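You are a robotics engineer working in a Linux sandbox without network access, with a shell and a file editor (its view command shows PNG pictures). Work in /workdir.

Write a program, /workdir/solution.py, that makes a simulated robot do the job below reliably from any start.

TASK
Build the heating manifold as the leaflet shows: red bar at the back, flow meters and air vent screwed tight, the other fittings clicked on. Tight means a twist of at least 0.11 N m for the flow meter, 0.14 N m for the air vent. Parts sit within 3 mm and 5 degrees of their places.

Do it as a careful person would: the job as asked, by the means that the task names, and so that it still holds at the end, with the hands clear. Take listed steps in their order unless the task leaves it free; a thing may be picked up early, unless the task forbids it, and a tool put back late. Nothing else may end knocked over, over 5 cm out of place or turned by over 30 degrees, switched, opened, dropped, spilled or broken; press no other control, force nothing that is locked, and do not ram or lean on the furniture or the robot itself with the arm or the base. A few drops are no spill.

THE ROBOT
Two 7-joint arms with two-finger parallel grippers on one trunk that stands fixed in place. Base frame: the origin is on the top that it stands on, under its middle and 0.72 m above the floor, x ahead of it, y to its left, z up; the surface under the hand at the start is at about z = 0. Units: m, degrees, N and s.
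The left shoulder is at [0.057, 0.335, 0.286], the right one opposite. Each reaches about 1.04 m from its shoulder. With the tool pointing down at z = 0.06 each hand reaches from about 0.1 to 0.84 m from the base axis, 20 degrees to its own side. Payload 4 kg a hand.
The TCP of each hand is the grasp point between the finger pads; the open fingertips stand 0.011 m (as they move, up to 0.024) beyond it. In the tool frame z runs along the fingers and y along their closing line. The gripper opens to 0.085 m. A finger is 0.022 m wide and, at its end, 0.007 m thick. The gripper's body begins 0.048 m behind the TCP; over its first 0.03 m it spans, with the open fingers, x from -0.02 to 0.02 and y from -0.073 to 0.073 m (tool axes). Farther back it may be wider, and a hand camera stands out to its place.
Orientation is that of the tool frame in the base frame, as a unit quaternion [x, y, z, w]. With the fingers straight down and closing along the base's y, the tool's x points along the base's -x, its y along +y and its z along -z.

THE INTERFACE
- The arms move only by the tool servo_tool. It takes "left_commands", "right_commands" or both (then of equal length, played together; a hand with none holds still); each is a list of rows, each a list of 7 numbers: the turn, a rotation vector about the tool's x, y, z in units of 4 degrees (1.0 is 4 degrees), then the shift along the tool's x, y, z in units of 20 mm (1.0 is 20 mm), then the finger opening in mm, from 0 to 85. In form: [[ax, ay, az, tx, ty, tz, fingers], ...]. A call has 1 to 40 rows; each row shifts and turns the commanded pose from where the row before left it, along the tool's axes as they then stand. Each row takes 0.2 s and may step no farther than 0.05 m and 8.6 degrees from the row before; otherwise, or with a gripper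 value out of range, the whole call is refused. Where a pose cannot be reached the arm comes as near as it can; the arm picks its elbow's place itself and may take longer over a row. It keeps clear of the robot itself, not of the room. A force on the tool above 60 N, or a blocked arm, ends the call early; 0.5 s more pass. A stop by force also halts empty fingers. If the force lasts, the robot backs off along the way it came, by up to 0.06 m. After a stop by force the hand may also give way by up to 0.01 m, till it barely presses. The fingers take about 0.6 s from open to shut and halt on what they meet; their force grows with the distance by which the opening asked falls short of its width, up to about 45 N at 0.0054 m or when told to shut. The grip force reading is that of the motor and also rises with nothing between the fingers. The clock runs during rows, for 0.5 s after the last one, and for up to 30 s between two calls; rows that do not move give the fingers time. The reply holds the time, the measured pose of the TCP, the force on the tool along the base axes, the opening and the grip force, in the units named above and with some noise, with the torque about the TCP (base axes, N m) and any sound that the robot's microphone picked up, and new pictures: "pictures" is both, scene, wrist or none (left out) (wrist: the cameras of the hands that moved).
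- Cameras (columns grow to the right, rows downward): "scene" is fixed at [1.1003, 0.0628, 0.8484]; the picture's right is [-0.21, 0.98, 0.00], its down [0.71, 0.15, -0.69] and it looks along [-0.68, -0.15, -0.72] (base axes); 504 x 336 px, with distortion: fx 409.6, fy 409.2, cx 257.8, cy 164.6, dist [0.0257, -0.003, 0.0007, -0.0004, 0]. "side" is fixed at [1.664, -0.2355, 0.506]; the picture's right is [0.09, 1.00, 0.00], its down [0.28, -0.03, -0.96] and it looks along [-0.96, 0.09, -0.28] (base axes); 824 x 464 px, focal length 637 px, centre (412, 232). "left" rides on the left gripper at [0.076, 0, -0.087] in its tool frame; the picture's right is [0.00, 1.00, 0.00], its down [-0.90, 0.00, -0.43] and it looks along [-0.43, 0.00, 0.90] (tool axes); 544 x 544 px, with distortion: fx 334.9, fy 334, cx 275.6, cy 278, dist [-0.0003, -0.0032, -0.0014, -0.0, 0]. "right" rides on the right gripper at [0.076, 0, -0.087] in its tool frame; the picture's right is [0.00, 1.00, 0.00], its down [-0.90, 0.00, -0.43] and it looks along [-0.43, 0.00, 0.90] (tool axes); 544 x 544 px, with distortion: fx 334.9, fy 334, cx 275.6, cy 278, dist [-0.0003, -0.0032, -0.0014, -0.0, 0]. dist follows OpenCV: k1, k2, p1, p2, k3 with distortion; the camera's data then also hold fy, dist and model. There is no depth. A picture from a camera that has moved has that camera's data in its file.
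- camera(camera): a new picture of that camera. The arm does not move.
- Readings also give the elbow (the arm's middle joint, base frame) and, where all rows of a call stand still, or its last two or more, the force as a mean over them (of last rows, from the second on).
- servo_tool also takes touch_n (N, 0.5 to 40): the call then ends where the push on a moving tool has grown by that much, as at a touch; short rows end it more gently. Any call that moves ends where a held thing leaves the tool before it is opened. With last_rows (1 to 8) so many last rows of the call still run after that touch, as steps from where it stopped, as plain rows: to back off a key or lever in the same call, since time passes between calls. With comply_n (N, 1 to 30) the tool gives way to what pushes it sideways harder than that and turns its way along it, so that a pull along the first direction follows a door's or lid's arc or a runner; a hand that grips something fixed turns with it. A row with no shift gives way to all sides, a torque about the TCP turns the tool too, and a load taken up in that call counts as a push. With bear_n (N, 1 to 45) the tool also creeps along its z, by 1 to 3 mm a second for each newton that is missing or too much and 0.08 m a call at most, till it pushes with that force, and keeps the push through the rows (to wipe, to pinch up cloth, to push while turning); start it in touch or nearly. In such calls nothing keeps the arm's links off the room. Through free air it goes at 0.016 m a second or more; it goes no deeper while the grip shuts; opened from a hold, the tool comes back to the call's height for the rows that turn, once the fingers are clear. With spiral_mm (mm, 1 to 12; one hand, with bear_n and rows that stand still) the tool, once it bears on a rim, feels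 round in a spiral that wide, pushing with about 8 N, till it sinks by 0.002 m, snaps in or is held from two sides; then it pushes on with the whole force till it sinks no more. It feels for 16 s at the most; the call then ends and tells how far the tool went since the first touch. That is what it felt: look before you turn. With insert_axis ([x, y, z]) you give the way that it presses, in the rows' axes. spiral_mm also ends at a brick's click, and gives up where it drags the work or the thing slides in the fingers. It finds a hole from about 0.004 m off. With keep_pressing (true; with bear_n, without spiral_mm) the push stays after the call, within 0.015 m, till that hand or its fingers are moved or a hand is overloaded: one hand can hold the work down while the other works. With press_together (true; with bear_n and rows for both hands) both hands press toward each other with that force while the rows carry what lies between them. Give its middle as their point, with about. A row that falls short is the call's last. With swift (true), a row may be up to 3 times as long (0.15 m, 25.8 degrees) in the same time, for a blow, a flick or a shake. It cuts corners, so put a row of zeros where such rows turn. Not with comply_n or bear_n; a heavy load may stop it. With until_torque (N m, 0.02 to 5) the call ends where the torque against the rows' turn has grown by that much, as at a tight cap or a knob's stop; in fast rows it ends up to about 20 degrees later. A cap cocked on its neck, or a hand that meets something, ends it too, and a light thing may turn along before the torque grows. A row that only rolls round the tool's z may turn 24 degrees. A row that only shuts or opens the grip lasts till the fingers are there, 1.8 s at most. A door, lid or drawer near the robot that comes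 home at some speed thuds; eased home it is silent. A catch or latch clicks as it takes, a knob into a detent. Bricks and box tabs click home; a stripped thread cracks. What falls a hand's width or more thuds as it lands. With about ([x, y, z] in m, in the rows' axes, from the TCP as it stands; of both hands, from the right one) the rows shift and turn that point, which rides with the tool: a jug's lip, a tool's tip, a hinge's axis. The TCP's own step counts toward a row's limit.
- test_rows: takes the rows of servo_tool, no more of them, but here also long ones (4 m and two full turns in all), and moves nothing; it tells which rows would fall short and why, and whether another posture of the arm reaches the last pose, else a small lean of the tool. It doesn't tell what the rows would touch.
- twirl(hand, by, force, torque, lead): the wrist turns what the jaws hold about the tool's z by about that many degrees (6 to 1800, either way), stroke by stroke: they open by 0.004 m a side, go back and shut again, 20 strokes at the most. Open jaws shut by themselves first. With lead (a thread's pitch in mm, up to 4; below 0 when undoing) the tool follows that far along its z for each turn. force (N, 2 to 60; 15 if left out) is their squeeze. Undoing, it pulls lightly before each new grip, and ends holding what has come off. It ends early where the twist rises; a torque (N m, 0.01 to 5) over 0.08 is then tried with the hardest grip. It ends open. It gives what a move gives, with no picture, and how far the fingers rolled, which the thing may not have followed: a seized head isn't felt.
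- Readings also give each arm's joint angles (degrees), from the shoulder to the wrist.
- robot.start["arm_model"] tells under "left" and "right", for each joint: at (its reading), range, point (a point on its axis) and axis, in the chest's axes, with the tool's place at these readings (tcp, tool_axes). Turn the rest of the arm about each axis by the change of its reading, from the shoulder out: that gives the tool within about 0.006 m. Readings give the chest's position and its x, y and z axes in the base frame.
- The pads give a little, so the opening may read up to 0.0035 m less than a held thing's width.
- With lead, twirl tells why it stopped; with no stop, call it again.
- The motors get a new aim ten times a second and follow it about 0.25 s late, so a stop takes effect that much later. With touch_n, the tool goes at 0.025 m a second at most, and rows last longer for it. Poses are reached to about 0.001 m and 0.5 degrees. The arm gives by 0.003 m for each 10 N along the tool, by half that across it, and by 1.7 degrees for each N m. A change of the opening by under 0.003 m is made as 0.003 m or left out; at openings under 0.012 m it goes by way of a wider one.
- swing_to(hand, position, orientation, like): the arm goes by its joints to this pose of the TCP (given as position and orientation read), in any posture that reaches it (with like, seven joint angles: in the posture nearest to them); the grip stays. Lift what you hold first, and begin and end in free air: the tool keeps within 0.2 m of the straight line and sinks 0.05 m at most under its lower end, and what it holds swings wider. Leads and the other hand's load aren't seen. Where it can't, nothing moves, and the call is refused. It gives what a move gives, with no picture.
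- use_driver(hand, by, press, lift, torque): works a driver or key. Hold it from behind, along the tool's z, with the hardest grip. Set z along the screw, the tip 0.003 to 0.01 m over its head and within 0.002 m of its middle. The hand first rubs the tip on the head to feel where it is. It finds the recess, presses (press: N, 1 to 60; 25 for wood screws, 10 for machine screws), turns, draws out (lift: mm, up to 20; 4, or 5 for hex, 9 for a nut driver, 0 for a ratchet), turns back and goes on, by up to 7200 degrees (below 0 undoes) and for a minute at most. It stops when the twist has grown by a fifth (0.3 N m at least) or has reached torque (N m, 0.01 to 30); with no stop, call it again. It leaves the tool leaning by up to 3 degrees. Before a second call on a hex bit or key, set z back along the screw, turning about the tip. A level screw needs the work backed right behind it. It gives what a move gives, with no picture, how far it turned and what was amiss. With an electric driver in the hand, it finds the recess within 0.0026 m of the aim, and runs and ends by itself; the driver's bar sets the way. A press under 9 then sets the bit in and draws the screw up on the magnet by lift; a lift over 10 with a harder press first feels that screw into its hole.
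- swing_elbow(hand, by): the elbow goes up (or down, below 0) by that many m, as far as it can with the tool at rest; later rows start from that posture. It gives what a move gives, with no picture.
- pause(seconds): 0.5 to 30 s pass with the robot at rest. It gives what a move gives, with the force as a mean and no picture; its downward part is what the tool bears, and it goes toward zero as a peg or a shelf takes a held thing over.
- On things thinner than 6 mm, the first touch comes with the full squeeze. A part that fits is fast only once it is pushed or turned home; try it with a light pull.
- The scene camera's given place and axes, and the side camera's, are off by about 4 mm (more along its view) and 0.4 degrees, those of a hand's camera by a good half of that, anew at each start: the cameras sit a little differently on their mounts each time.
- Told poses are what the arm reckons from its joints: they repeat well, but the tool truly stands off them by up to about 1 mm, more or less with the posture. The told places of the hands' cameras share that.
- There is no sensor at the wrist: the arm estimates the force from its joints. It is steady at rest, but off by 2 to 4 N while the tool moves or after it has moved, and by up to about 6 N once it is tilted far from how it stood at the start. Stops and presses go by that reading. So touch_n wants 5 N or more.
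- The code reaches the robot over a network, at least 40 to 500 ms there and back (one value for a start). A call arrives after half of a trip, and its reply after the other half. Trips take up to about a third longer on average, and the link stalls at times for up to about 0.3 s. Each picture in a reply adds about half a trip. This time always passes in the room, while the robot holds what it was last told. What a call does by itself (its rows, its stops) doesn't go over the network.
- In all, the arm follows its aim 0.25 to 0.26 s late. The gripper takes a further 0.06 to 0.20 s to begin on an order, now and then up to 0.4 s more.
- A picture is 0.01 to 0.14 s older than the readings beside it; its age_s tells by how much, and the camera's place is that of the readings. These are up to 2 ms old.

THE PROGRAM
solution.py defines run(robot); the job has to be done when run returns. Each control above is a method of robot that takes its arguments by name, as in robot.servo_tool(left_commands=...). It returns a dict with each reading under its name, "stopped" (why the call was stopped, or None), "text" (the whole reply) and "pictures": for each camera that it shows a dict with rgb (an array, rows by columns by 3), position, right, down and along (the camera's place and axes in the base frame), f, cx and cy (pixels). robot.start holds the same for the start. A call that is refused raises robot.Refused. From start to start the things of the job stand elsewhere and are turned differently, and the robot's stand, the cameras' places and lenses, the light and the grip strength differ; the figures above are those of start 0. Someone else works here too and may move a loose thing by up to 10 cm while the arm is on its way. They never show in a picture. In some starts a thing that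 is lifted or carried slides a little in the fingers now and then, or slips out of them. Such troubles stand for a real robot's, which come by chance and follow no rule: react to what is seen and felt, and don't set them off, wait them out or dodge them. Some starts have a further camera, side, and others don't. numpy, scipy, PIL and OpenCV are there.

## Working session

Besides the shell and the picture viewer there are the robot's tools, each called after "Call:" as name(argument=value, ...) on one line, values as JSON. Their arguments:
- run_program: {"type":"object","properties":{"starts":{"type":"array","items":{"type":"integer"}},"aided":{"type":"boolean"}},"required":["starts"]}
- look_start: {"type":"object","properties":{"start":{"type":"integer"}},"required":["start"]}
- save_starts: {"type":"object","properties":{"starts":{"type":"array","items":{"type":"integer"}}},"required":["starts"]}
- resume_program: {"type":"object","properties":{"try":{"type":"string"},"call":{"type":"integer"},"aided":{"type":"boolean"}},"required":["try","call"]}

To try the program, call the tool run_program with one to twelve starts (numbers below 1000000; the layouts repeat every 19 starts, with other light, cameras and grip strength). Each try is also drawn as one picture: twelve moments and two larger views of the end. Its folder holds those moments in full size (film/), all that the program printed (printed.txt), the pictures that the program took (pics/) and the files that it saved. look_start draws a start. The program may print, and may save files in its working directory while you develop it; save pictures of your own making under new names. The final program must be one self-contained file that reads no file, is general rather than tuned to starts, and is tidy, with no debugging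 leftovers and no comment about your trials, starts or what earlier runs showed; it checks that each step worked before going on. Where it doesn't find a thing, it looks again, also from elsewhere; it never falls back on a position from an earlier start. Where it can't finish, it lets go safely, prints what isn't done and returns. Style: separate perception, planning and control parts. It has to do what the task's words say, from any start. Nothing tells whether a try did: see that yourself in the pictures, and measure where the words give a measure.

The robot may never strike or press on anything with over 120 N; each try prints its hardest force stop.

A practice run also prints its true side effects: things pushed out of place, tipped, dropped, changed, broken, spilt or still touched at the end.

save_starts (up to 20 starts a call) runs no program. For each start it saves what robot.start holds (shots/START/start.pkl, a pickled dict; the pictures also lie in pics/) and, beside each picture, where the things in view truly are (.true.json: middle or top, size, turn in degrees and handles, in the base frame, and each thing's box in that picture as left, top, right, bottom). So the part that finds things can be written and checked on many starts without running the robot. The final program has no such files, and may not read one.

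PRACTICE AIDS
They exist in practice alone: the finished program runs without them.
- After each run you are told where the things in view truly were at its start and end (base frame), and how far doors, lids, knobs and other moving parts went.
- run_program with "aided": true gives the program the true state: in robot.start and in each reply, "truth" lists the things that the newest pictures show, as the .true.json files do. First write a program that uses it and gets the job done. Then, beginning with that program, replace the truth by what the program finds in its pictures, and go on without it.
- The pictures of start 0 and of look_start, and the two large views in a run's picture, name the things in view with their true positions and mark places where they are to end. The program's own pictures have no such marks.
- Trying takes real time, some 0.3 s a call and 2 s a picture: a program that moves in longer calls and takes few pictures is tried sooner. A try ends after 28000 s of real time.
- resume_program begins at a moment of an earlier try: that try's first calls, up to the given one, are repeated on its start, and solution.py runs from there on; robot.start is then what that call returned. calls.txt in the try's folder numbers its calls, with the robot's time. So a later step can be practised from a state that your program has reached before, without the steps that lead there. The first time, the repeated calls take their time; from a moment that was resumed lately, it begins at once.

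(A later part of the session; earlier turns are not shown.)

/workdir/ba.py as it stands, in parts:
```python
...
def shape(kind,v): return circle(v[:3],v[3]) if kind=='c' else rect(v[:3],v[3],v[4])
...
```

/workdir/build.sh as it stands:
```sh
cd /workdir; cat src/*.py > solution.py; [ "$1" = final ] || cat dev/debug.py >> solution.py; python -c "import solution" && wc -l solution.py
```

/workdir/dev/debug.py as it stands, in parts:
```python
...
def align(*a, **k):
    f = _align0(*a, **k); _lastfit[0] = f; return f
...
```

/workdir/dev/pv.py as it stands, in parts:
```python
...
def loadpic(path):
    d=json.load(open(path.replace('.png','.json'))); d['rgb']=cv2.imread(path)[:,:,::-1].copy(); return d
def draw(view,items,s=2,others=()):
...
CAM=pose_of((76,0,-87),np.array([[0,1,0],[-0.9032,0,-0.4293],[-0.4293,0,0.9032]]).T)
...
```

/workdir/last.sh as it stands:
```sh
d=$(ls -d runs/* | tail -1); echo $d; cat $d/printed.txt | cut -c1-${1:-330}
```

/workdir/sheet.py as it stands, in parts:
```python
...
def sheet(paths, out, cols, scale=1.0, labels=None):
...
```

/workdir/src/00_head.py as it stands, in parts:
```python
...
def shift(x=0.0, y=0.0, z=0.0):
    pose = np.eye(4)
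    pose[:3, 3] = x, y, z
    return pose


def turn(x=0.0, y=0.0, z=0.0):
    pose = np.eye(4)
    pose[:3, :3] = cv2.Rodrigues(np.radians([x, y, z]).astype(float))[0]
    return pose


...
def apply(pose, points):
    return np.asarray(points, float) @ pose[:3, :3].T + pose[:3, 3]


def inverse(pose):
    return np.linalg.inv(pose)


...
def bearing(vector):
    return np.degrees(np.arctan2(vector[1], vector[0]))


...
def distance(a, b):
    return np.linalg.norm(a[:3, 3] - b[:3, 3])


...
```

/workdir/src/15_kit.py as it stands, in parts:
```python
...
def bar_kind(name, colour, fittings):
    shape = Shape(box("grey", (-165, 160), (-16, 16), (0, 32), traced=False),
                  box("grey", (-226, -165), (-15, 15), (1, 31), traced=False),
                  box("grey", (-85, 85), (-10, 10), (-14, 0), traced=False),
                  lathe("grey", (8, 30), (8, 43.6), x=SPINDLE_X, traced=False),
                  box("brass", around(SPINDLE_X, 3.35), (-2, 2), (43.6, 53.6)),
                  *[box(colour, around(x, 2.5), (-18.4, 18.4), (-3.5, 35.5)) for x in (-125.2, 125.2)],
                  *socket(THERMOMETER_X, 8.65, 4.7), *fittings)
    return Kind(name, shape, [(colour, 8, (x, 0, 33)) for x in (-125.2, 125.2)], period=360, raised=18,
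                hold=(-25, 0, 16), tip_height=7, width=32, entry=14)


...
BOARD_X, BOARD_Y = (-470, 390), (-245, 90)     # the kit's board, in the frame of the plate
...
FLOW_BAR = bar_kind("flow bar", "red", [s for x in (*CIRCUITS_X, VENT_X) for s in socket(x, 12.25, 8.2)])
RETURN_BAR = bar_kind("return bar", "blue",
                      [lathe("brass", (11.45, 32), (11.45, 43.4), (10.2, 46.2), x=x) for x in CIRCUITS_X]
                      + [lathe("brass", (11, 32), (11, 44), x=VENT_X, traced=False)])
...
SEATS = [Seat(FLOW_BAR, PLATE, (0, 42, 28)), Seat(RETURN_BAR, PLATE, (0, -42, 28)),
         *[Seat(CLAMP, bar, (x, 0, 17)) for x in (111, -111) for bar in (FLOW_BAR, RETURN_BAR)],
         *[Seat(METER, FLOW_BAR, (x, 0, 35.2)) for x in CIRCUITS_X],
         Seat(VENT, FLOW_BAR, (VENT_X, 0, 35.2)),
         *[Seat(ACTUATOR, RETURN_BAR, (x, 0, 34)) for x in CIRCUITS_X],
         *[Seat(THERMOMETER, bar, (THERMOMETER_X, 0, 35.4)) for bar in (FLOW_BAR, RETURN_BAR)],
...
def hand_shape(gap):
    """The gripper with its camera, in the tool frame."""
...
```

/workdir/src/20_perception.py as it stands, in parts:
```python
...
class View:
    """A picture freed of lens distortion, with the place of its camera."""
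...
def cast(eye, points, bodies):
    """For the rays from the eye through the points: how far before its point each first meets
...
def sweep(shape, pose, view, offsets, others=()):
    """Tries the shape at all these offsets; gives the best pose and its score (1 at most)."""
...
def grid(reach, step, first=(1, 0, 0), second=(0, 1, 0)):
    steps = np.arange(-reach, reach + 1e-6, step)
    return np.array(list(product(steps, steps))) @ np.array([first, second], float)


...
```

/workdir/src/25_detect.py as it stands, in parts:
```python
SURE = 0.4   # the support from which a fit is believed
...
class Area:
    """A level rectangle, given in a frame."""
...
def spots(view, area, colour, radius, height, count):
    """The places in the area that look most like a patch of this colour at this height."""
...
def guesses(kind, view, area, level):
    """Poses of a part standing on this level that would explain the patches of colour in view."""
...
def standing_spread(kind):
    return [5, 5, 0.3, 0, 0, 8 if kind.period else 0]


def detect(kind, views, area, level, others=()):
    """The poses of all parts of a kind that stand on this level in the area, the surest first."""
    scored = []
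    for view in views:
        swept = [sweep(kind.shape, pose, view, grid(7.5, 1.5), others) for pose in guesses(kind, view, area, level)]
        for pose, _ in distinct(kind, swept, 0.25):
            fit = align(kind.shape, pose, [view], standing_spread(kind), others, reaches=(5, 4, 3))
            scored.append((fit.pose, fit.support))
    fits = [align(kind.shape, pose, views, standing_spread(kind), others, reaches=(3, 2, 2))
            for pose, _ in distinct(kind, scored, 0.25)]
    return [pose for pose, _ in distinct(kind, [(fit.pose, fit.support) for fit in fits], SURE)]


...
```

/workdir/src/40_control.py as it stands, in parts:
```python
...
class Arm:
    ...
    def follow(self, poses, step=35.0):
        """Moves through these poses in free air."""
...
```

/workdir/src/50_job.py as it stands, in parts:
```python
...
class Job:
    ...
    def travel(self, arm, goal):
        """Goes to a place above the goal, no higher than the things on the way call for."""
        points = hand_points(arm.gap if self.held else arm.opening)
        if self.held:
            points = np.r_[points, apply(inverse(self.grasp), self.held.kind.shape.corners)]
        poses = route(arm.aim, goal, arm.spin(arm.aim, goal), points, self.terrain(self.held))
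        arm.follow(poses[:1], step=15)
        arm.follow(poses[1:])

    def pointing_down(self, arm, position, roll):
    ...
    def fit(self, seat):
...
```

Call:
run_program(starts=[4], aided=true)

```text
start 4: the program ran to its end; ended at 151 s after 77 calls; force stops 0; side effects: none; picture: runs/016_start4/film.png
truly, at the start (base frame, m): flow bar middle [0.573, 0.14, 0.056], turned 90.0 degrees; return bar middle [0.645, 0.14, 0.056], turned 90.0 degrees; bar clamp middle [0.56, -0.1, 0.031], turned 90.0 degrees; bar clamp middle [0.56, -0.148, 0.031], turned 90.0 degrees; bar clamp middle [0.56, -0.196, 0.031], turned 90.0 degrees; bar clamp middle [0.56, -0.244, 0.031], turned 90.0 degrees; flow meter middle [0.405, 0.39, 0.052], turned 90.0 degrees; valve actuator middle [0.403, -0.095, 0.044], turned 90.0 degrees; flow meter middle [0.405, 0.452, 0.052], turned 90.0 degrees; valve actuator middle [0.403, -0.17, 0.044], turned 90.0 degrees; flow meter middle [0.405, 0.514, 0.052], turned 90.0 degrees; valve actuator middle [0.478, -0.095, 0.044], turned 90.0 degrees; flow meter middle [0.473, 0.39, 0.052], turned 90.0 degrees; valve actuator middle [0.478, -0.17, 0.044], turned 90.0 degrees; dial thermometer middle [0.57, 0.395, 0.033], turned 90.0 degrees; red valve handle middle [0.64, -0.115, 0.028], turned 90.0 degrees
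truly, at the end (base frame, m): flow bar middle [0.573, 0.14, 0.056], turned 90.0 degrees; return bar middle [0.645, 0.14, 0.056], turned 90.0 degrees; bar clamp middle [0.56, -0.1, 0.031], turned 90.0 degrees; bar clamp middle [0.56, -0.148, 0.031], turned 90.0 degrees; bar clamp middle [0.56, -0.196, 0.031], turned 90.0 degrees; bar clamp middle [0.56, -0.244, 0.031], turned 90.0 degrees; flow meter middle [0.405, 0.39, 0.052], turned 90.0 degrees; valve actuator middle [0.403, -0.095, 0.044], turned 90.0 degrees; flow meter middle [0.405, 0.452, 0.052], turned 90.0 degrees; valve actuator middle [0.403, -0.17, 0.044], turned 90.0 degrees; flow meter middle [0.405, 0.514, 0.052], turned 90.0 degrees; valve actuator middle [0.478, -0.095, 0.044], turned 90.0 degrees; flow meter middle [0.473, 0.39, 0.052], turned 90.0 degrees; valve actuator middle [0.478, -0.17, 0.044], turned 90.0 degrees; dial thermometer middle [0.57, 0.395, 0.033], turned 90.0 degrees; red valve handle middle [0.64, -0.115, 0.028], turned 90.0 degrees
38.4,18.1|0.0|-0.0,0.0) (-276.0,-38.4,18.1|0.0|0.0,0.0) (-276.0,36.7,18.1|-0.0|0.0,-0.0)
  DET dial thermometer 0.4s (215.8,-129.0,20.2|-0.0|0.0,0.0) (-346.2,-40.9,20.0|0.0|0.0,-0.0) (295.8,-129.2,20.5|0.0|0.0,0.0) (-345.9,29.6,20.0|0.0|0.0,-0.0) (-275.6,-39.9,20.0|0.0|-0.0,-0.0)
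  DET red valve handle 1.1s (-295.9,-200.8,18.0|0.0|-0.0,0.0)
  DET blue valve handle 0.9s (-376.1,-200.8,17.9|0.5|-0.0,0.0)
== flow bar at x = 0 mm on the plate t151 real 140
Traceback (most recent call last):
  File "solution.py", line 1159, in run
    try: _run0(robot)
         ~~~~~^^^^^^^
  File "solution.py", line 1083, in run
    job.build()
    ~~~~~~~~~^^
  File "solution.py", line 1076, in build
    self.fit(seat)
    ~~~~~~~~^^^^^^
  File "solution.py", line 1142, in _fit
    print(f"== {seat} t{_now():.0f} real {_time.time()-_T0:.0f}"); return _fit0(self, seat)
                                                                          ~~~~~^^^^^^^^^^^^
  File "solution.py", line 1053, in fit
    plan = self.choose(seat)
  File "solution.py", line 1146, in _ch
    p = _ch0(self, *a); print(f"  PLAN {p.arm.side} part{_f(p.part.pose)} tool{_f(p.part.pose @ p.grasp)} place yaw {bearing(p.place[:,0]):.0f} cost {p.cost:.0f}"); return p
  File "solution.py", line 966, in choose
    for part in rank_parts(self.loose(kind), targets, self.arms):
                ~~~~~~~~~~^^^^^^^^^^^^^^^^^^^^^^^^^^^^^^^^^^^^^^
  File "solution.py", line 626, in rank_parts
    best = linear_sum_assignment(costs)[1][0]
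           ~~~~~~~~~~~~~~~~~~~~~^^^^^^^
ValueError: expected a matrix (2-D array), got a 1 array

END t151 real 140 open ['flow bar at x = 0 mm on the plate', 'return bar at x = 0 mm on the plate', 'bar clamp at x = 111 mm on the flow bar', 'bar clamp at x = 111 mm on the return bar', 'bar clamp at x = -111 mm on the flow bar', 'bar clamp at x = -111 mm on the return bar', 'flow meter at x = -75 mm on the flow bar', 'flow meter at x = -25 mm on the flow bar', 'flow meter at x = 25 mm on the flow bar', 'flow meter at x = 75 mm on the flow bar', 'air vent at x = 145 mm on the flow bar', 'valve actuator at x = -75 mm on the return bar', 'valve actuator at x = -25 mm on the return bar', 'valve actuator at x = 25 mm on the return bar', 'valve actuator at x = 75 mm on the return bar', 'dial thermometer at x = -150 mm on the flow bar', 'dial thermometer at x = -150 mm on the return bar', 'red valve handle at x = -192 mm on the flow bar', 'blue valve handle at x = -192 mm on the return bar']
```

```bash
cd /workdir && sh last.sh 260 | grep -v "^    [lr] " | head -30; sh last.sh 160 | grep "pictures" | tail -14; ls runs/016_start4/pics
```

```text
runs/016_start4
  DET plate 0.1s (440.3,179.4,18.4|89.8|0.0,-0.0)
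  CAL [0.75, -1.51, 2.16] [0.12, -0.04, -0.01] (-5.7,-4.6,18.4|-0.1|-0.0,-0.0) s0.85
  CAL [2.46, 0.18, 1.31] [0.03, 0.32, 0.03] (-8.0,-5.4,18.4|0.0|0.0,-0.0) s0.86
  DET flow bar 1.0s
  DET return bar 1.0s (-6.4,-204.0,37.0|0.0|-0.0,0.0) (-6.5,-204.0,37.0|179.9|-0.0,0.0)
  DET bar clamp 0.4s (-424.9,-120.5,17.9|180.0|-0.0,0.0) (-376.8,-120.5,17.9|0.1|-0.0,0.0) (-328.8,-120.6,17.9|0.1|-0.0,0.0) (-280.6,-120.5,17.9|0.3|0.0,0.0)
  DET flow meter 0.2s (211.4,36.2,20.5|0.0|0.0,-0.0) (335.2,36.4,20.5|0.0|-0.0,-0.0) (211.4,-31.8,20.4|0.0|0.0,-0.0) (273.4,36.2,20.5|0.0|0.0,-0.0)
  DET air vent 0.3s (273.2,-31.7,20.5|-0.0|0.0,0.0)
  DET valve actuator 0.3s (-351.1,36.7,18.1|0.0|0.0,0.0) (-351.1,-38.4,18.1|0.0|-0.0,0.0) (-276.0,-38.4,18.1|0.0|0.0,0.0) (-276.0,36.7,18.1|-0.0|0.0,-0.0)
  DET dial thermometer 0.4s (215.8,-129.0,20.2|-0.0|0.0,0.0) (-346.2,-40.9,20.0|0.0|0.0,-0.0) (295.8,-129.2,20.5|0.0|0.0,0.0) (-345.9,29.6,20.0|0.0|0.0,-0.0) (-275.6,-39.9,20.0|0.0|-0.0,-0.0)
  DET red valve handle 1.1s (-295.9,-200.8,18.0|0.0|-0.0,0.0)
  DET blue valve handle 0.9s (-376.1,-200.8,17.9|0.5|-0.0,0.0)
== flow bar at x = 0 mm on the plate t151 real 140
Traceback (most recent call last):
  File "solution.py", line 1159, in run
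    try: _run0(robot)
         ~~~~~^^^^^^^
  File "solution.py", line 1083, in run
    job.build()
    ~~~~~~~~~^^
  File "solution.py", line 1076, in build
    self.fit(seat)
    ~~~~~~~~^^^^^^
  File "solution.py", line 1142, in _fit
    print(f"== {seat} t{_now():.0f} real {_time.time()-_T0:.0f}"); return _fit0(self, seat)
                                                                          ~~~~~^^^^^^^^^^^^
  File "solution.py", line 1053, in fit
    plan = self.choose(seat)
  File "solution.py", line 1146, in _ch
    l t54 1r pictures (-129.9,-50.9,140.9|93.6|0.2,0.0) F[ 0.6 -1.2 -0.2] g85.1 q[ 44  37  17  87 -12  57 -26] 
000_left.json
000_left.png
000_right.json
000_right.png
000_scene.json
000_scene.png
000_side.json
000_side.png
004_scene.json
004_scene.png
009_left.json
009_left.png
013_left.json
013_left.png
017_left.json
017_left.png
021_left.json
021_left.png
025_left.json
025_left.png
030_left.json
030_left.png
034_left.json
034_left.png
039_left.json
039_left.png
044_left.json
044_left.png
050_left.json
050_left.png
056_left.json
056_left.png
066_right.json
066_right.png
070_right.json
070_right.png
074_right.json
074_right.png
077_right.json
077_right.png
081_right.json
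081_right.png
085_right.json
085_right.png
088_right.json
088_right.png
092_right.json
092_right.png
097_right.json
097_right.png
```

```bash
cd /workdir && cat dev/pv.py sheet.py; cat runs/016_start4/pics/044_left.json | head -30; python - <<'E'
from PIL import Image
ims=[Image.open(f'/workdir/runs/016_start4/pics/{n}.png') for n in ('044_left','050_left','056_left','097_right')]
W=Image.new('RGB',(1088,1088))
for i,im in enumerate(ims): W.paste(im,((i%2)*544,(i//2)*544))
W.save('/workdir/v/a.png')
E
```

```text
import sys,json,pickle,glob,os,time
sys.path.insert(0,'/workdir')
from sheet import sheet
for f in sorted(glob.glob('/workdir/src/*.py')): exec(compile(open(f).read(),f,'exec'))
np.set_printoptions(precision=2,suppress=True,linewidth=170)
def loadpic(path):
    d=json.load(open(path.replace('.png','.json'))); d['rgb']=cv2.imread(path)[:,:,::-1].copy(); return d
def draw(view,items,s=2,others=()):
    im=cv2.resize((255*(view.rgb.clip(0,255)[:,:,::-1]/255)**0.8).astype(np.uint8),None,fx=s,fy=s,interpolation=cv2.INTER_CUBIC)
    for shape,pose in items:
        pts,n,c=outline(shape,pose,view,[o for o in list(items)+list(others) if o[1] is not pose])
        if not len(pts): continue
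        off=measure_edges(view,pts,n,c,2)[0]
        for p,o in zip(view.project(pts)[0],off):
            cv2.circle(im,tuple(((p+.5)*s*4-2).astype(int)),4,(0,255,0) if abs(o)<1 else (255,0,255),-1,cv2.LINE_AA,2)
    return im
CAM=pose_of((76,0,-87),np.array([[0,1,0],[-0.9032,0,-0.4293],[-0.4293,0,0.9032]]).T)
def board_of(n):
    t=[t for t in json.load(open(f'/workdir/shots/{n}/pics/000_scene.true.json'))['things'] if t['name']=='flow bar'][0]
    return shift(t['centre'][0]*1000,t['centre'][1]*1000,0)@turn(z=t['yaw'])@shift(32.2,128)
import cv2, numpy as np, sys
def sheet(paths, out, cols, scale=1.0, labels=None):
    ims=[]
    for i,p in enumerate(paths):
        im=cv2.imread(p) if isinstance(p,str) else p
        if im is None: continue
        im=cv2.resize(im,None,fx=scale,fy=scale,interpolation=cv2.INTER_AREA if scale<1 else cv2.INTER_CUBIC)
        if labels: cv2.putText(im,str(labels[i]),(4,16),cv2.FONT_HERSHEY_SIMPLEX,0.55,(0,255,255),2)
        ims.append(im)
    h=max(i.shape[0] for i in ims); w=max(i.shape[1] for i in ims)
    rows=(len(ims)+cols-1)//cols
    o=np.zeros((rows*h,cols*w,3),np.uint8)
    for k,im in enumerate(ims):
        r,c=divmod(k,cols); o[r*h:r*h+im.shape[0],c*w:c*w+im.shape[1]]=im
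    cv2.imwrite(out,o)
{"position": [0.514, -0.0263, 0.3441], "right": [-1.0, 0.0054, -0.0025], "down": [0.0038, 0.9004, 0.4351], "along": [0.0046, 0.4351, -0.9004], "f": 334.9, "cx": 275.6, "cy": 278.0, "fy": 334.0, "dist": [-0.0003, -0.0032, -0.0014, -0.0, 0], "model": "radial", "age_s": 0.078}
```

View /workdir/v/a.png

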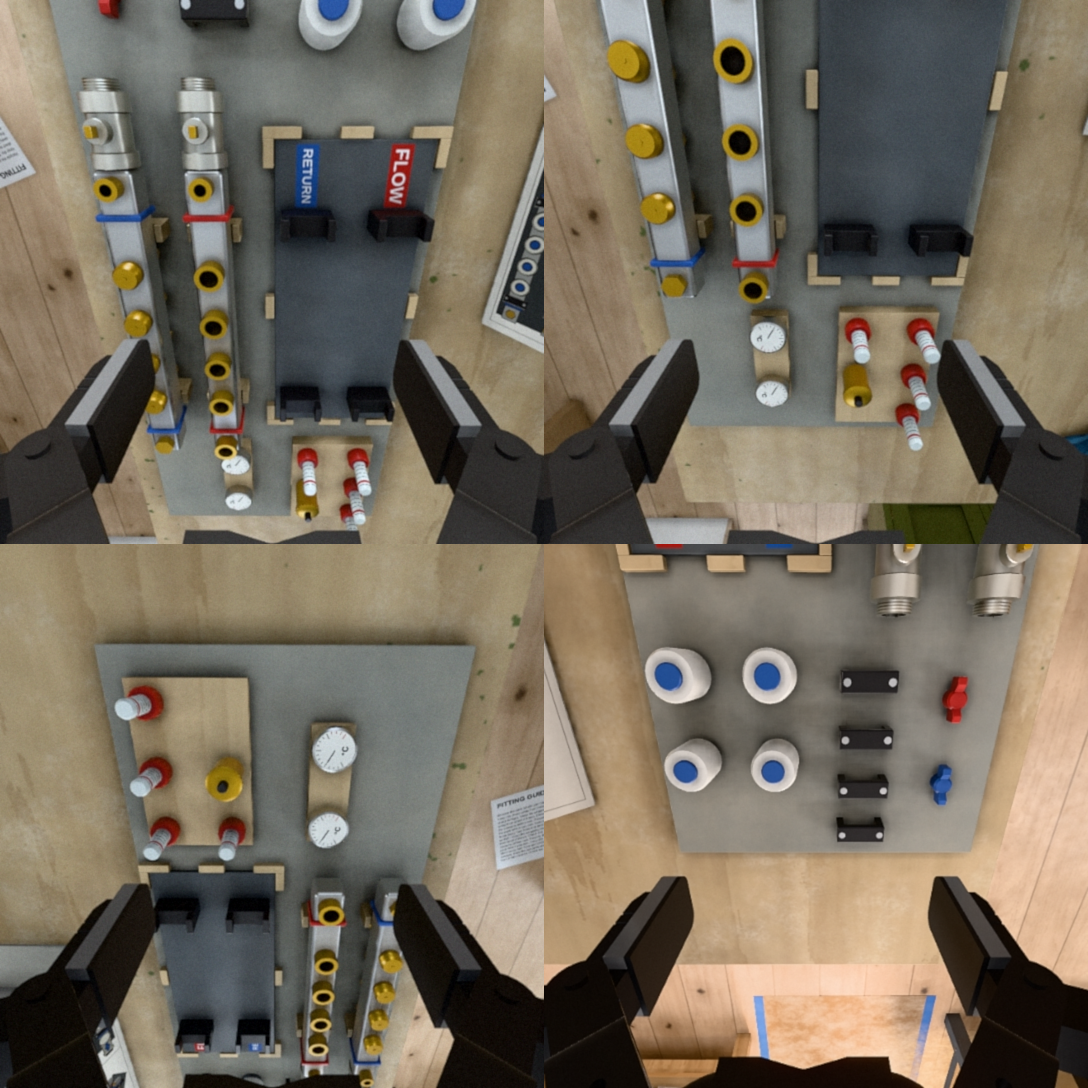

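```bash
cd /workdir && cat > dev/d1.py <<'E'
exec(open('/workdir/dev/pv.py').read())
ML=shift(0.75,-1.51,2.16)@turn(0.12,-0.04,-0.01); MR=shift(2.46,0.18,1.31)@turn(0.03,0.32,0.03)
def V(run,n,M,gap=85):
    p=loadpic(f'/workdir/runs/{run}/pics/{n}.png'); v=View(p,M); v.blockers=[(hand_shape(gap),v.told@inverse(CAM))]; return v
vs=[V('016_start4',n,ML if 'left' in n else MR) for n in ('044_left','050_left','056_left','097_right')]
F=shift(440.3,179.4,0)@turn(z=89.8)
area=Area(F,BOARD_X,BOARD_Y)
for v in vs:
    s=spots(v,area,'red',8,36+33,24); print(apply(inverse(F),s)[:,:2].round().tolist())
    g=guesses(FLOW_BAR,v,area,36); print(len(g))
    for p in g:
        q,sc=sweep(FLOW_BAR.shape,p,v,grid(7.5,1.5)); 
        if sc>0.15: print((inverse(F)@q)[:3,3],bearing((inverse(F)@q)[:,0]),sc)
E
python dev/d1.py
```

```text
[[279.0, 19.0], [162.0, -40.0], [162.0, 21.0], [221.0, 19.0], [-272.0, -183.0], [-169.0, 25.0], [-131.0, -146.0], [-131.0, -117.0], [122.0, -146.0], [120.0, -119.0], [-140.0, 19.0], [-180.0, 17.0], [-156.0, 16.0], [138.0, -205.0], [159.0, -138.0], [-155.0, -203.0], [-68.0, -138.0], [220.0, -45.0], [-80.0, -202.0], [-156.0, -135.0], [84.0, -138.0], [-195.0, -61.0], [255.0, -29.0], [-123.0, -178.0]]
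64
[  -5.21 -130.7    36.  ] 6.179924249183001 0.22644936948111258
[  -5.91 -129.91   36.  ] -6.499346279654444 0.22843252841440448
[  -7.43 -138.31   36.  ] 180.0 0.17647468338955197
[  -4.41 -129.9    36.  ] 173.50065372034555 0.21791635272139462
[  -9.73 -132.67   36.  ] 177.69623967539982 0.16968441817424434
[  -5.19 -133.7    36.  ] -173.820075750817 0.23731807391925303
[  45.18 -133.3    36.  ] -180.0 0.3425350617906429
[  45.18 -133.3    36.  ] 1.2689528806950848e-14 0.3455747527618186
[[183.0, 22.0], [183.0, -39.0], [240.0, 22.0], [296.0, 21.0], [119.0, -146.0], [119.0, -117.0], [136.0, -203.0], [20.0, -200.0], [-30.0, -200.0], [239.0, -35.0], [71.0, -202.0], [151.0, -138.0], [77.0, -139.0], [66.0, -128.0], [-28.0, -127.0], [-40.0, -133.0], [20.0, -125.0], [23.0, -143.0], [-19.0, -80.0], [85.0, -170.0], [173.0, -111.0], [135.0, -18.0], [173.0, -131.0], [133.0, -79.0]]
60
[  71.62 -161.4    36.  ] 23.794835379877433 0.15525310420413016
[136.83 -96.48  36.  ] 26.395034526197282 0.15339749615715237
[[231.0, 21.0], [287.0, 21.0], [343.0, 19.0], [231.0, -42.0], [119.0, -115.0], [-131.0, -115.0], [117.0, -147.0], [-132.0, -144.0], [-99.0, 29.0], [-134.0, -135.0], [-104.0, -135.0], [0.0, -136.0], [132.0, -170.0], [-52.0, -135.0], [50.0, -138.0], [71.0, -135.0], [-161.0, -131.0], [-80.0, -133.0], [288.0, -42.0], [21.0, -131.0], [-30.0, -133.0], [-156.0, -203.0], [188.0, 33.0], [-84.0, -111.0]]
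78
[  -6.79 -132.8    36.  ] -173.45961417180348 0.19460889336600576
[  -6.07 -132.49   36.  ] -175.65676004831067 0.24794329505943297
[  -6.79 -132.9    36.  ] -7.3523793598922245 0.19962151062082586
[  -7.09 -145.63   36.  ] -11.712472311087307 0.1578592096169716
[  -6.77 -138.9    36.  ] 172.64762064010776 0.15153399165960096
[  -6.93 -133.49   36.  ] 177.08299271337236 0.2764592260876709
[  -6.78 -134.3    36.  ] 6.540385828196524 0.23864525785565918
[  -7.58 -131.     36.  ] 4.3432399516893305 0.29137096026462955
[  -6.93 -133.49   36.  ] -2.9170072866276384 0.3159257039428741
[ -52.71 -130.03   36.  ] 179.20976349757083 0.20086837332649768
[ -52.71 -130.03   36.  ] -0.7902365024291506 0.3718082211079784
[[-291.0, -184.0], [-206.0, -61.0], [-200.0, 22.0], [-369.0, -171.0], [-206.0, -21.0], [-356.0, -199.0], [-369.0, -199.0], [-352.0, -170.0], [-292.0, -40.0], [-260.0, -32.0], [-272.0, -23.0], [-260.0, -45.0], [-278.0, 57.0], [-291.0, 29.0], [-276.0, -56.0], [-260.0, 29.0], [-350.0, 57.0], [-364.0, 27.0], [-342.0, -24.0], [-350.0, -56.0], [-353.0, 19.0], [-368.0, -37.0], [-334.0, -43.0], [-336.0, 29.0]]
56
```

```bash
cd /workdir && python - <<'E'
p='src/15_kit.py'; s=open(p).read()
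s=s.replace("""[(colour, 8, (x, 0, 33)) for x in (-125.2, 125.2)]""","""[("brass", 14, (x, 0, 44)) for x in (-75, 75)]""")
open(p,'w').write(s)
p='src/25_detect.py'; s=open(p).read()
s=s.replace("""def detect(kind""","""def lies_free(kind, pose, others):
    \"\"\"Whether a part at this pose would be clear of the others, seen from above.\"\"\"
    middle = apply(pose, [kind.shape.centre])
    return cast(middle[0] + (0, 0, 500), middle, others)[0][0] < 0


def detect(kind""")
s=s.replace("""        swept = [sweep(kind.shape, pose, view, grid(7.5, 1.5), others) for pose in guesses(kind, view, area, level)]
""","""        swept = [sweep(kind.shape, pose, view, grid(7.5, 1.5), others) for pose in guesses(kind, view, area, level)]
""")
s=s.replace("""[(fit.pose, fit.support) for fit in fits], SURE)]""","""[(fit.pose, fit.support) for fit in fits], SURE)
            if lies_free(kind, pose, others)]""")
open(p,'w').write(s)
E
cat > dev/d1.py <<'E'
exec(open('/workdir/dev/pv.py').read())
ML=shift(0.75,-1.51,2.16)@turn(0.12,-0.04,-0.01); MR=shift(2.46,0.18,1.31)@turn(0.03,0.32,0.03)
def V(run,n,M,gap=85):
    p=loadpic(f'/workdir/runs/{run}/pics/{n}.png'); v=View(p,M); v.blockers=[(hand_shape(gap),v.told@inverse(CAM))]; return v
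vs=[V('016_start4',n,ML if 'left' in n else MR) for n in ('044_left','050_left','056_left','097_right')]
F=shift(440.3,179.4,0)@turn(z=89.8)
area=Area(F,BOARD_X,BOARD_Y)
others=[]
for kind in dict.fromkeys(s.kind for s in SEATS):
    t=time.time(); ps=detect(kind,vs,area,18+kind.raised,others)
    print(kind.name,round(time.time()-t,1),[((inverse(F)@p)[:2,3].round(1).tolist(),round(bearing((inverse(F)@p)[:,0])),round(align(kind.shape,p,vs,standing_spread(kind),others).support,2)) for p in ps])
    others+=[(kind.shape,p) for p in ps[:sum(s.kind is kind for s in SEATS)]]
E
python dev/d1.py | sed 's/np.float..//g'
```

```text
flow bar 1.0 [([-6.0, -132.0], 0, (0.67)), ([-6.1, -131.9], -180, (0.54))]
return bar 1.0 [([-6.2, -204.1], 0, (0.62)), ([-6.4, -204.1], 180, (0.48))]
bar clamp 0.4 [([-424.8, -120.8], 0, (0.91)), ([-376.7, -120.7], -180, (0.87)), ([-328.7, -120.8], 0, (0.85)), ([-280.5, -120.6], 0, (0.72))]
flow meter 0.3 [([211.4, 36.3], 0, (0.81)), ([335.2, 36.6], 0, (0.77)), ([211.5, -31.7], 0, (0.76)), ([273.4, 36.4], 0, (0.73))]
air vent 0.2 [([273.2, -31.5], 0, (0.61))]
valve actuator 0.2 [([-351.1, 36.4], 0, (0.89)), ([-351.1, -38.6], 0, (0.89)), ([-276.0, -38.6], 0, (0.69)), ([-276.1, 36.5], 0, (0.68))]
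dial thermometer 0.4 [([215.9, -128.9], 0, (0.67)), ([295.9, -129.0], 0, (0.63))]
red valve handle 1.1 [([-295.8, -201.0], 0, (0.64))]
blue valve handle 1.0 [([-376.0, -201.0], 1, (0.7))]
```

```bash
cd /workdir && python - <<'E'
p='src/50_job.py'; s=open(p).read()
s=s.replace("""        arm.follow(poses[:1], step=15)
        arm.follow(poses[1:])
""","""        if distance(poses[0], arm.aim) > 3:
            arm.follow(poses[:1], step=15)
        arm.follow(poses[1:])
""")
open(p,'w').write(s)
E
sh build.sh
```

```text
1169 solution.py
```

Call:
run_program(starts=[4], aided=true)

```text
start 4: the program ran to its end; ended at 268 s after 120 calls; force stops 0; side effects: loop manifold return is still touched; picture: runs/017_start4/film.png
truly, at the start (base frame, m): flow bar middle [0.573, 0.14, 0.056], turned 90.0 degrees; return bar middle [0.645, 0.14, 0.056], turned 90.0 degrees; bar clamp middle [0.56, -0.1, 0.031], turned 90.0 degrees; bar clamp middle [0.56, -0.148, 0.031], turned 90.0 degrees; bar clamp middle [0.56, -0.196, 0.031], turned 90.0 degrees; bar clamp middle [0.56, -0.244, 0.031], turned 90.0 degrees; flow meter middle [0.405, 0.39, 0.052], turned 90.0 degrees; valve actuator middle [0.403, -0.095, 0.044], turned 90.0 degrees; flow meter middle [0.405, 0.452, 0.052], turned 90.0 degrees; valve actuator middle [0.403, -0.17, 0.044], turned 90.0 degrees; flow meter middle [0.405, 0.514, 0.052], turned 90.0 degrees; valve actuator middle [0.478, -0.095, 0.044], turned 90.0 degrees; flow meter middle [0.473, 0.39, 0.052], turned 90.0 degrees; valve actuator middle [0.478, -0.17, 0.044], turned 90.0 degrees; dial thermometer middle [0.57, 0.395, 0.033], turned 90.0 degrees; red valve handle middle [0.64, -0.115, 0.028], turned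 90.0 degrees
truly, at the end (base frame, m): flow bar middle [0.402, 0.142, 0.066], turned 90.0 degrees; return bar middle [0.645, 0.141, 0.056], turned 90.0 degrees; bar clamp middle [0.56, -0.1, 0.031], turned 90.0 degrees; bar clamp middle [0.56, -0.148, 0.031], turned 90.0 degrees; bar clamp middle [0.56, -0.196, 0.031], turned 90.0 degrees; bar clamp middle [0.56, -0.244, 0.031], turned 90.0 degrees; flow meter middle [0.405, 0.39, 0.052], turned 90.0 degrees; valve actuator middle [0.403, -0.095, 0.044], turned 90.0 degrees; flow meter middle [0.405, 0.452, 0.052], turned 90.0 degrees; valve actuator middle [0.403, -0.17, 0.044], turned 90.0 degrees; flow meter middle [0.405, 0.514, 0.052], turned 90.0 degrees; valve actuator middle [0.478, -0.095, 0.044], turned 90.0 degrees; flow meter middle [0.473, 0.39, 0.052], turned 90.0 degrees; valve actuator middle [0.478, -0.17, 0.044], turned 90.0 degrees; dial thermometer middle [0.57, 0.395, 0.033], turned 90.0 degrees; red valve handle middle [0.64, -0.115, 0.028], turned 90.0 degrees
72] 
    l t263 11r touch_n (-29.4,-203.5,66.8|0.0|0.2,-0.1) F[-0.4  0.2  1. ] g50.4 q[16 54 -3 66  2 60 72] 
    l t264 1r pictures (-29.4,-203.7,67.2|0.0|0.2,0.0) F[-0.4  0.2  1. ] g50.4 q[16 54 -3 66  2 60 72] 
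  LOC return bar (-6.3,-204.0,37.6|-0.2|-0.0,0.0) d[-0.4  0.1  0.4] s0.42 err[-0.7  0.9  1.6] tilt 0
    l t266 4r  (-31.3,-203.4,67.1|0.0|0.2,0.0) F[-0.9  0.9  0.6] g50.4 q[16 54 -3 66  2 60 71] 
    l t267 1r  (-31.2,-203.9,67.4|0.0|0.2,0.1) F[-0.   1.2  0.3] g31.9 q[16 54 -3 66  3 60 71] 
    l t268 1r pictures (-31.2,-203.9,67.4|0.0|0.2,0.0) F[-0.2  2.   1. ] g31.9 q[16 54 -3 66  3 60 71] 
  LOC return bar (-6.2,-203.5,37.8|-0.1|-0.0,0.0) d[0.1 0.5 0.2] s0.37 err[-0.6  1.3  1.8] tilt 0
!! MISHAP the return bar is not where it was t268
Traceback (most recent call last):
  File "solution.py", line 1167, in run
    try: _run0(robot)
         ~~~~~^^^^^^^
  File "solution.py", line 1091, in run
    job.build()
    ~~~~~~~~~^^
  File "solution.py", line 1084, in build
    self.fit(seat)
    ~~~~~~~~^^^^^^
  File "solution.py", line 1150, in _fit
    print(f"== {seat} t{_now():.0f} real {_time.time()-_T0:.0f}"); return _fit0(self, seat)
                                                                          ~~~~~^^^^^^^^^^^^
  File "solution.py", line 1067, in fit
    self.pick(plan)
    ~~~~~~~~~^^^^^^
  File "solution.py", line 997, in pick
    self.look_again(part, [arm.look()], reach=2)
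    ~~~~~~~~~~~~~~~^^^^^^^^^^^^^^^^^^^^^^^^^^^^^
  File "solution.py", line 953, in look_again
    raise Mishap(f"the {part.kind.name} is not where it was")
<run_path>.Mishap: the return bar is not where it was

END t268 real 289 open ['return bar at x = 0 mm on the plate', 'bar clamp at x = 111 mm on the flow bar', 'bar clamp at x = 111 mm on the return bar', 'bar clamp at x = -111 mm on the flow bar', 'bar clamp at x = -111 mm on the return bar', 'flow meter at x = -75 mm on the flow bar', 'flow meter at x = -25 mm on the flow bar', 'flow meter at x = 25 mm on the flow bar', 'flow meter at x = 75 mm on the flow bar', 'air vent at x = 145 mm on the flow bar', 'valve actuator at x = -75 mm on the return bar', 'valve actuator at x = -25 mm on the return bar', 'valve actuator at x = 25 mm on the return bar', 'valve actuator at x = 75 mm on the return bar', 'dial thermometer at x = -150 mm on the flow bar', 'dial thermometer at x = -150 mm on the return bar', 'red valve handle at x = -192 mm on the flow bar', 'blue valve handle at x = -192 mm on the return bar']
```

```bash
cd /workdir && sh last.sh 200 | sed -n '/== flow bar/,/MISHAP/p'; ls runs/017_start4/pics | grep png | tail -16 | tr '\n' ' '
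```

```text
== flow bar at x = 0 mm on the plate t128 real 123
  PLAN right part(-6.1,-132.1,37.2|0.1|-0.0,0.0) tool(-37.0,-132.1,69.5|-179.9|-19.6,-0.0) place yaw 0 cost 86
    r t136 1r  (-340.4,-74.8,259.5|179.8|-0.2,0.1) F[ 0.7 -0.9  0.1] g85.1 q[ 35  27  23  82 -11  73  79] 
    r t140 14r  (-111.2,0.8,158.1|179.8|-0.2,0.1) F[ 2.  -0.6  0.1] g85.1 q[ 56  40  18  78 -13  64  53] 
    r t141 1r pictures (-111.4,0.7,158.4|179.8|-0.2,0.1) F[ 2.  -0.6  0.1] g85.1 q[ 56  40  18  78 -13  64  53] 
    r t142 2r  (-111.4,0.7,165.8|179.8|-0.2,0.1) F[-0.5 -1.4  0.3] g85.1 q[ 56  40  18  77 -13  65  53] 
    r t146 14r  (-351.3,-89.3,258.6|179.8|-0.3,0.2) F[-0.7 -0.8  0.9] g85.1 q[ 32  28  22  80 -11  74  80] 
    r t147 2r  (-349.7,-90.0,260.5|-179.8|0.2,0.0) F[ 0.1 -0.3  0. ] g85.1 q[ 32  28  22  80 -10  74  80] 
    r t153 29r  (-782.8,52.6,386.2|120.7|-0.1,0.1) F[ 0.3 -1.4  0.4] g85.1 q[ -8  18  48  75 -13  92  84] 
    r t154 2r  (-783.0,53.6,384.8|120.8|0.1,-0.3) F[-0.2 -0.3  0.3] g85.1 q[ -8  18  48  75 -13  92  84] 
    l t159 20r  (201.2,-90.3,258.4|-179.8|0.1,-0.4) F[-0.6 -0.5  0.6] g85.1 q[ 21  29  44  85 -20  75 -66] 
    l t160 2r  (200.1,-90.5,261.1|-179.8|-0.2,0.1) F[-0.5 -0.6  0.7] g85.1 q[ 22  28  44  85 -20  75 -66] 
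    l t161 1r  (200.2,-90.5,260.8|-179.8|-0.2,0.1) F[-0.5 -0.6  0.7] g85.1 q[ 22  28  44  85 -20  75 -66] 
    l t163 8r  (111.4,0.2,165.8|-180.0|-0.2,0.1) F[0.7 0.  0.9] g85.1 q[ 37  23  42 112 -19  52 -76] 
    l t164 1r pictures (111.6,0.1,165.9|-179.8|-0.2,0.1) F[0.8 0.1 0.8] g85.1 q[ 37  23  42 112 -19  52 -76] 
  LOC plate (-6.2,-4.1,18.0|0.4|0.0,-0.0) d[ 1.7  1.3 -0.4] s0.53
    l t165 2r  (110.9,-0.2,179.4|-180.0|-0.2,0.1) F[ 1.2  0.  -0.3] g85.1 q[ 38  22  42 111 -18  54 -77] 
    l t167 8r  (200.0,-89.8,260.7|-179.8|-0.2,0.1) F[ 1.  -0.2  0.4] g85.1 q[ 21  28  43  85 -19  74 -67] 
    l t172 20r  (424.2,58.8,386.2|-144.9|-0.5,0.1) F[ 0. -1. -1.] g85.1 q[ -2  19  57  76 -16  92 -68] 
    l t173 2r  (425.4,59.1,384.6|-145.0|0.2,-0.1) F[-0.4 -1.1 -0.4] g85.1 q[ -3  20  57  76 -16  93 -68] 
    r t180 29r  (-349.6,-88.0,257.6|-179.8|0.3,-0.2) F[ 0.5 -0.2  0.8] g85.1 q[ 33  28  22  80 -10  74  80] 
    r t181 2r  (-349.9,-90.5,259.9|-180.0|0.2,-0.1) F[ 1.9 -0.4  0.2] g85.1 q[ 32  28  22  79 -10  75  80] 
    r t182 1r  (-350.6,-90.7,259.7|-180.0|-0.2,-0.3) F[ 1.6 -0.5  0.4] g49.9 q[ 32  28  22  79 -11  75  81] 
    r t186 17r  (-37.2,-132.6,119.5|179.9|-19.4,0.1) F[ 0.7 -0.8 -0.1] g49.9 q[ 40  54  10  59 -29  59  69] 
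    r t187 1r pictures (-37.4,-132.7,119.9|179.9|-19.4,0.1) F[ 0.8 -0.9 -0.1] g49.9 q[ 40  54  10  59 -29  59  69] 
  LOC flow bar (-8.0,-133.0,37.0|-0.0|-0.0,0.0) d[-2.  -1.  -0.2] s0.72 err[-1.2 -0.2  1. ] tilt 0
    r t188 2r  (-39.1,-133.7,119.8|179.9|-19.4,0.1) F[ 0.1 -0.5  0.4] g49.9 q[ 40  54  10  59 -29  59  69] 
    r t191 12r touch_n (-39.3,-133.7,69.3|179.9|-19.4,0.1) F[ 0.6 -0.1  1. ] g49.9 q[ 40  57  10  62 -31  53  72] 
    r t192 1r pictures (-39.3,-133.8,69.6|179.9|-19.4,0.1) F[ 0.7 -0.2  1. ] g49.9 q[ 40  57  10  62 -31  53  72] 
  LOC flow bar (-8.1,-133.1,37.1|0.0|-0.0,0.0) d[-0.  -0.   0.2] s0.65 err[-1.2 -0.3  1.1] tilt 0
    r t193 3r  (-38.8,-132.3,69.7|179.9|-19.4,0.1) F[0.7 0.2 0.4] g49.9 q[ 40  57  10  62 -31  53  72] 
    r t195 1r  (-38.9,-132.6,69.7|179.9|-19.5,0.1) F[ 0.2 -0.7  0.5] g31.9 q[ 40  57  10  62 -31  53  72] 
    r t196 1r pictures (-38.9,-132.4,69.7|179.9|-19.5,-0.0) F[-0.7  0.5  0.7] g31.9 q[ 40  57  10  62 -31  53  72] 
  LOC flow bar (-8.2,-132.7,37.2|0.0|-0.0,0.0) d[-0.2  0.4  0. ] s0.63 err[-1.4  0.1  1.2] tilt 0
    r t198 6r  (-39.9,-132.8,142.5|179.9|-19.5,-0.0) F[-0.1 -0.9 -6.3] g31.9 q[ 40  52  11  58 -29  61  68] 
    r t200 10r  (-38.0,36.7,143.2|179.9|-19.4,0.1) F[ 0.6 -1.3 -6.4] g31.9 q[ 54  37  11  91 -30  42  65] 
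    r t201 2r  (-36.9,38.3,142.3|-179.6|-19.8,-0.3) F[ 0.  -1.4 -6. ] g31.9 q[ 53  37  10  91 -31  42  66] 
    r t202 1r pictures (-36.7,38.3,142.1|-179.6|-19.8,-0.3) F[ 0.1 -1.4 -6. ] g31.9 q[ 53  37  10  91 -31  42  66] 
  HELD flow bar (-6.3,38.6,109.6|0.5|0.5,-0.3) d[-0.6 -0.2  0. ] rot[ 0.1 -0.9  0.1] err[-1.8 -0.1  1.9] tilt 0 s0.67
    r t203 2r  (-36.7,38.3,142.2|-179.6|-19.8,-0.3) F[ 0.2 -1.5 -6. ] g31.9 q[ 53  37  10  91 -31  42  66] 
    r t204 2r  (-36.7,38.3,142.2|-179.6|-19.8,-0.3) F[ 0.  -1.5 -6. ] g31.9 q[ 53  37  10  91 -31  42  66] 
    r t207 11r touch_n (-36.1,38.7,96.8|-179.6|-19.6,-0.3) F[ 0.2 -0.9 -5.5] g31.9 q[ 51  41   7  93 -33  36  69] 
    r t208 1r pictures (-36.0,38.8,96.8|-179.6|-19.6,-0.3) F[ 0.1 -0.9 -5.4] g31.9 q[ 51  41   7  93 -33  36  69] 
  HELD flow bar (-5.9,39.1,64.2|0.6|0.7,-0.3) d[-0.7 -0.3 -0. ] rot[ 0.2 -0.8  0. ] err[-2.3 -0.5  1.5] tilt 0 s0.66
    r t210 5r  (-37.0,38.1,95.6|-179.6|-19.3,-0.4) F[ 1.2 -1.2 -2.2] g31.9 q[ 52  41   8  93 -32  37  68] 
    r t212 13r touch_n (-38.0,37.8,89.0|-179.8|-19.7,-0.4) F[ 0.5 -0.8 -6.2] g31.9 q[ 51  41   7  94 -33  35  69] stopped in row 7 (right hand): TOUCH; 
    r t215 2r bear_n,spiral_mm,insert_axis (-39.1,37.6,79.4|-179.9|-21.9,0.1) F[-0.4 -0.9 -3.2] g31.9 q[ 47  42   2  96 -36  30  74] the right tool went since the first touch: [-0.0008, -0.0009, -0.00
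    r t216 1r  (-38.9,37.6,79.7|-179.9|-21.9,0.1) F[ 0.5 -1.6  0.2] g44.4 q[ 47  42   2  96 -36  30  74] 
    r t218 5r  (-39.3,37.5,129.6|-179.9|-21.9,0.1) F[ 0.  -0.3  0.6] g44.4 q[ 49  37   5  94 -32  37  69] 
    r t219 2r  (-37.8,37.6,129.2|-179.4|-19.8,-0.3) F[-0.7 -1.2 -0.4] g44.4 q[ 51  38   7  92 -30  40  66] 
    r t220 1r pictures (-37.7,37.6,129.5|-179.3|-19.8,-0.3) F[-1.  -1.  -0.6] g44.4 q[ 51  38   7  92 -30  40  66] 
  LOC flow bar (-7.4,37.7,46.8|-0.0|-0.0,-0.0) d[-1.  -0.2  0.8] s0.73 err[-2.1 -0.5  0.8] tilt 0
== return bar at x = 0 mm on the plate t220 real 236
  PLAN left part(-6.2,-204.2,37.1|0.0|-0.0,0.0) tool(-31.2,-204.2,67.4|0.0|-0.0,0.0) place yaw 0 cost 21
    r t221 2r  (-37.8,37.7,134.7|-179.3|-19.8,-0.3) F[ 0.3 -0.7  0.3] g44.4 q[ 51  37   8  91 -29  40  65] 
    r t227 27r  (-349.9,-91.2,260.2|0.0|-0.1,-0.2) F[ 2.1  0.  -0.1] g44.4 q[ 56  41  71  80 -38  86 -77] 
    r t234 29r  (-783.5,52.2,385.4|-59.3|0.1,0.0) F[-0.4 -0.2 -1.3] g44.4 q[  7  30  83  76 -30  99 -80] 
    r t235 2r  (-782.4,53.8,385.2|-59.3|0.1,0.0) F[ 0.3 -0.9 -0.5] g44.4 q[  8  29  83  76 -29  99 -80] 
    l t240 20r  (200.3,-89.5,260.8|-180.0|0.2,-0.1) F[-0.4 -0.7 -0.1] g85.1 q[ 20  28  42  85 -19  75 -67] 
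    l t240 1r  (200.3,-89.5,260.8|-179.8|0.2,-0.1) F[-0.3 -0.6 -0.3] g85.1 q[ 20  28  42  85 -19  75 -67] 
    l t246 27r  (-111.7,-0.4,156.7|0.0|0.2,0.0) F[ 0.7 -0.1 -0.5] g85.1 q[30 30 -7 96  4 54 52] 
    l t248 2r  (-111.0,-0.2,154.3|0.0|0.2,0.0) F[ 0.2 -0.8 -0.2] g85.1 q[30 30 -7 97  4 54 52] 
    l t248 1r pictures (-111.1,-0.3,154.5|0.0|0.2,0.0) F[ 0.3 -0.9 -0.2] g85.1 q[30 30 -7 97  4 54 52] 
    l t249 1r  (-111.1,-0.3,154.4|0.0|0.2,0.0) F[ 0.2 -0.9 -0.1] g85.1 q[30 30 -7 97  4 54 52] 
    l t253 13r  (111.3,0.8,150.1|0.0|0.2,0.0) F[ 0.7 -0.1  2.5] g85.1 q[  2  22  -4 112   2  46  82] 
    l t254 1r pictures (111.1,0.8,149.9|0.0|0.2,0.0) F[ 0.7 -0.1  2.4] g85.1 q[  2  22  -4 112   2  46  82] 
  LOC plate (-6.1,-4.1,18.5|0.0|0.0,-0.0) d[ 0.1 -0.   0.5] s0.72
    l t255 1r  (111.1,0.8,149.9|0.0|0.2,0.0) F[ 0.6 -0.1  2.5] g50.4 q[  2  22  -4 112   2  46  82] 
    l t258 14r  (-30.6,-204.4,116.4|0.0|0.1,-0.1) F[-0.1  0.6  0. ] g50.4 q[16 51 -3 63  2 66 72] 
    l t259 1r pictures (-30.4,-204.2,116.6|0.0|0.2,0.0) F[-0.1  0.5 -0.2] g50.4 q[16 51 -3 63  2 66 72] 
  LOC return bar (-5.9,-204.1,37.3|-0.0|-0.0,0.0) d[0.3 0.1 0.2] s0.64 err[-0.3  0.7  1.3] tilt 0
    l t260 2r  (-30.4,-204.2,116.5|0.0|0.2,0.0) F[-0.1  0.6 -0.1] g50.4 q[16 51 -3 63  2 66 72] 
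    l t263 11r touch_n (-29.4,-203.5,66.8|0.0|0.2,-0.1) F[-0.4  0.2  1. ] g50.4 q[16 54 -3 66  2 60 72] 
    l t264 1r pictures (-29.4,-203.7,67.2|0.0|0.2,0.0) F[-0.4  0.2  1. ] g50.4 q[16 54 -3 66  2 60 72] 
  LOC return bar (-6.3,-204.0,37.6|-0.2|-0.0,0.0) d[-0.4  0.1  0.4] s0.42 err[-0.7  0.9  1.6] tilt 0
    l t266 4r  (-31.3,-203.4,67.1|0.0|0.2,0.0) F[-0.9  0.9  0.6] g50.4 q[16 54 -3 66  2 60 71] 
    l t267 1r  (-31.2,-203.9,67.4|0.0|0.2,0.1) F[-0.   1.2  0.3] g31.9 q[16 54 -3 66  3 60 71] 
    l t268 1r pictures (-31.2,-203.9,67.4|0.0|0.2,0.0) F[-0.2  2.   1. ] g31.9 q[16 54 -3 66  3 60 71] 
  LOC return bar (-6.2,-203.5,37.8|-0.1|-0.0,0.0) d[0.1 0.5 0.2] s0.37 err[-0.6  1.3  1.8] tilt 0
!! MISHAP the return bar is not where it was t268
066_right.png 069_right.png 073_right.png 078_right.png 091_left.png 102_right.png 105_right.png 109_right.png 113_right.png 118_right.png 126_right.png 137_left.png 141_left.png 144_left.png 147_left.png 151_left.png 
```

```bash
cd /workdir && cat >> dev/pv.py <<'E'
def V(run,n,M=np.eye(4),gap=85):
    p=loadpic(f'/workdir/runs/{run}/pics/{n}.png'); v=View(p,M); v.tool=v.told@inverse(CAM); v.blockers=[(hand_shape(gap),v.tool)]; return v
E
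cat > dev/d2.py <<'E'
exec(open('/workdir/dev/pv.py').read())
ML=shift(0.75,-1.51,2.16)@turn(0.12,-0.04,-0.01); MR=shift(2.46,0.18,1.31)@turn(0.03,0.32,0.03)
F=shift(440.3,179.4,0)@turn(z=89.8)
ims=[]
for n,g in (('147_left',50),('151_left',32)):
    v=V('017_start4',n,ML,g)
    f=align(RETURN_BAR.shape,F@shift(-6.2,-203.5,37.3),[v],standing_spread(RETURN_BAR)); print(f.support)
    ims.append(draw(v,[(RETURN_BAR.shape,f.pose)],1.5))
sheet(ims,'v/a.png',2)
E
python dev/d2.py
```

```text
0.42123854887118034
0.34377269685960077
```

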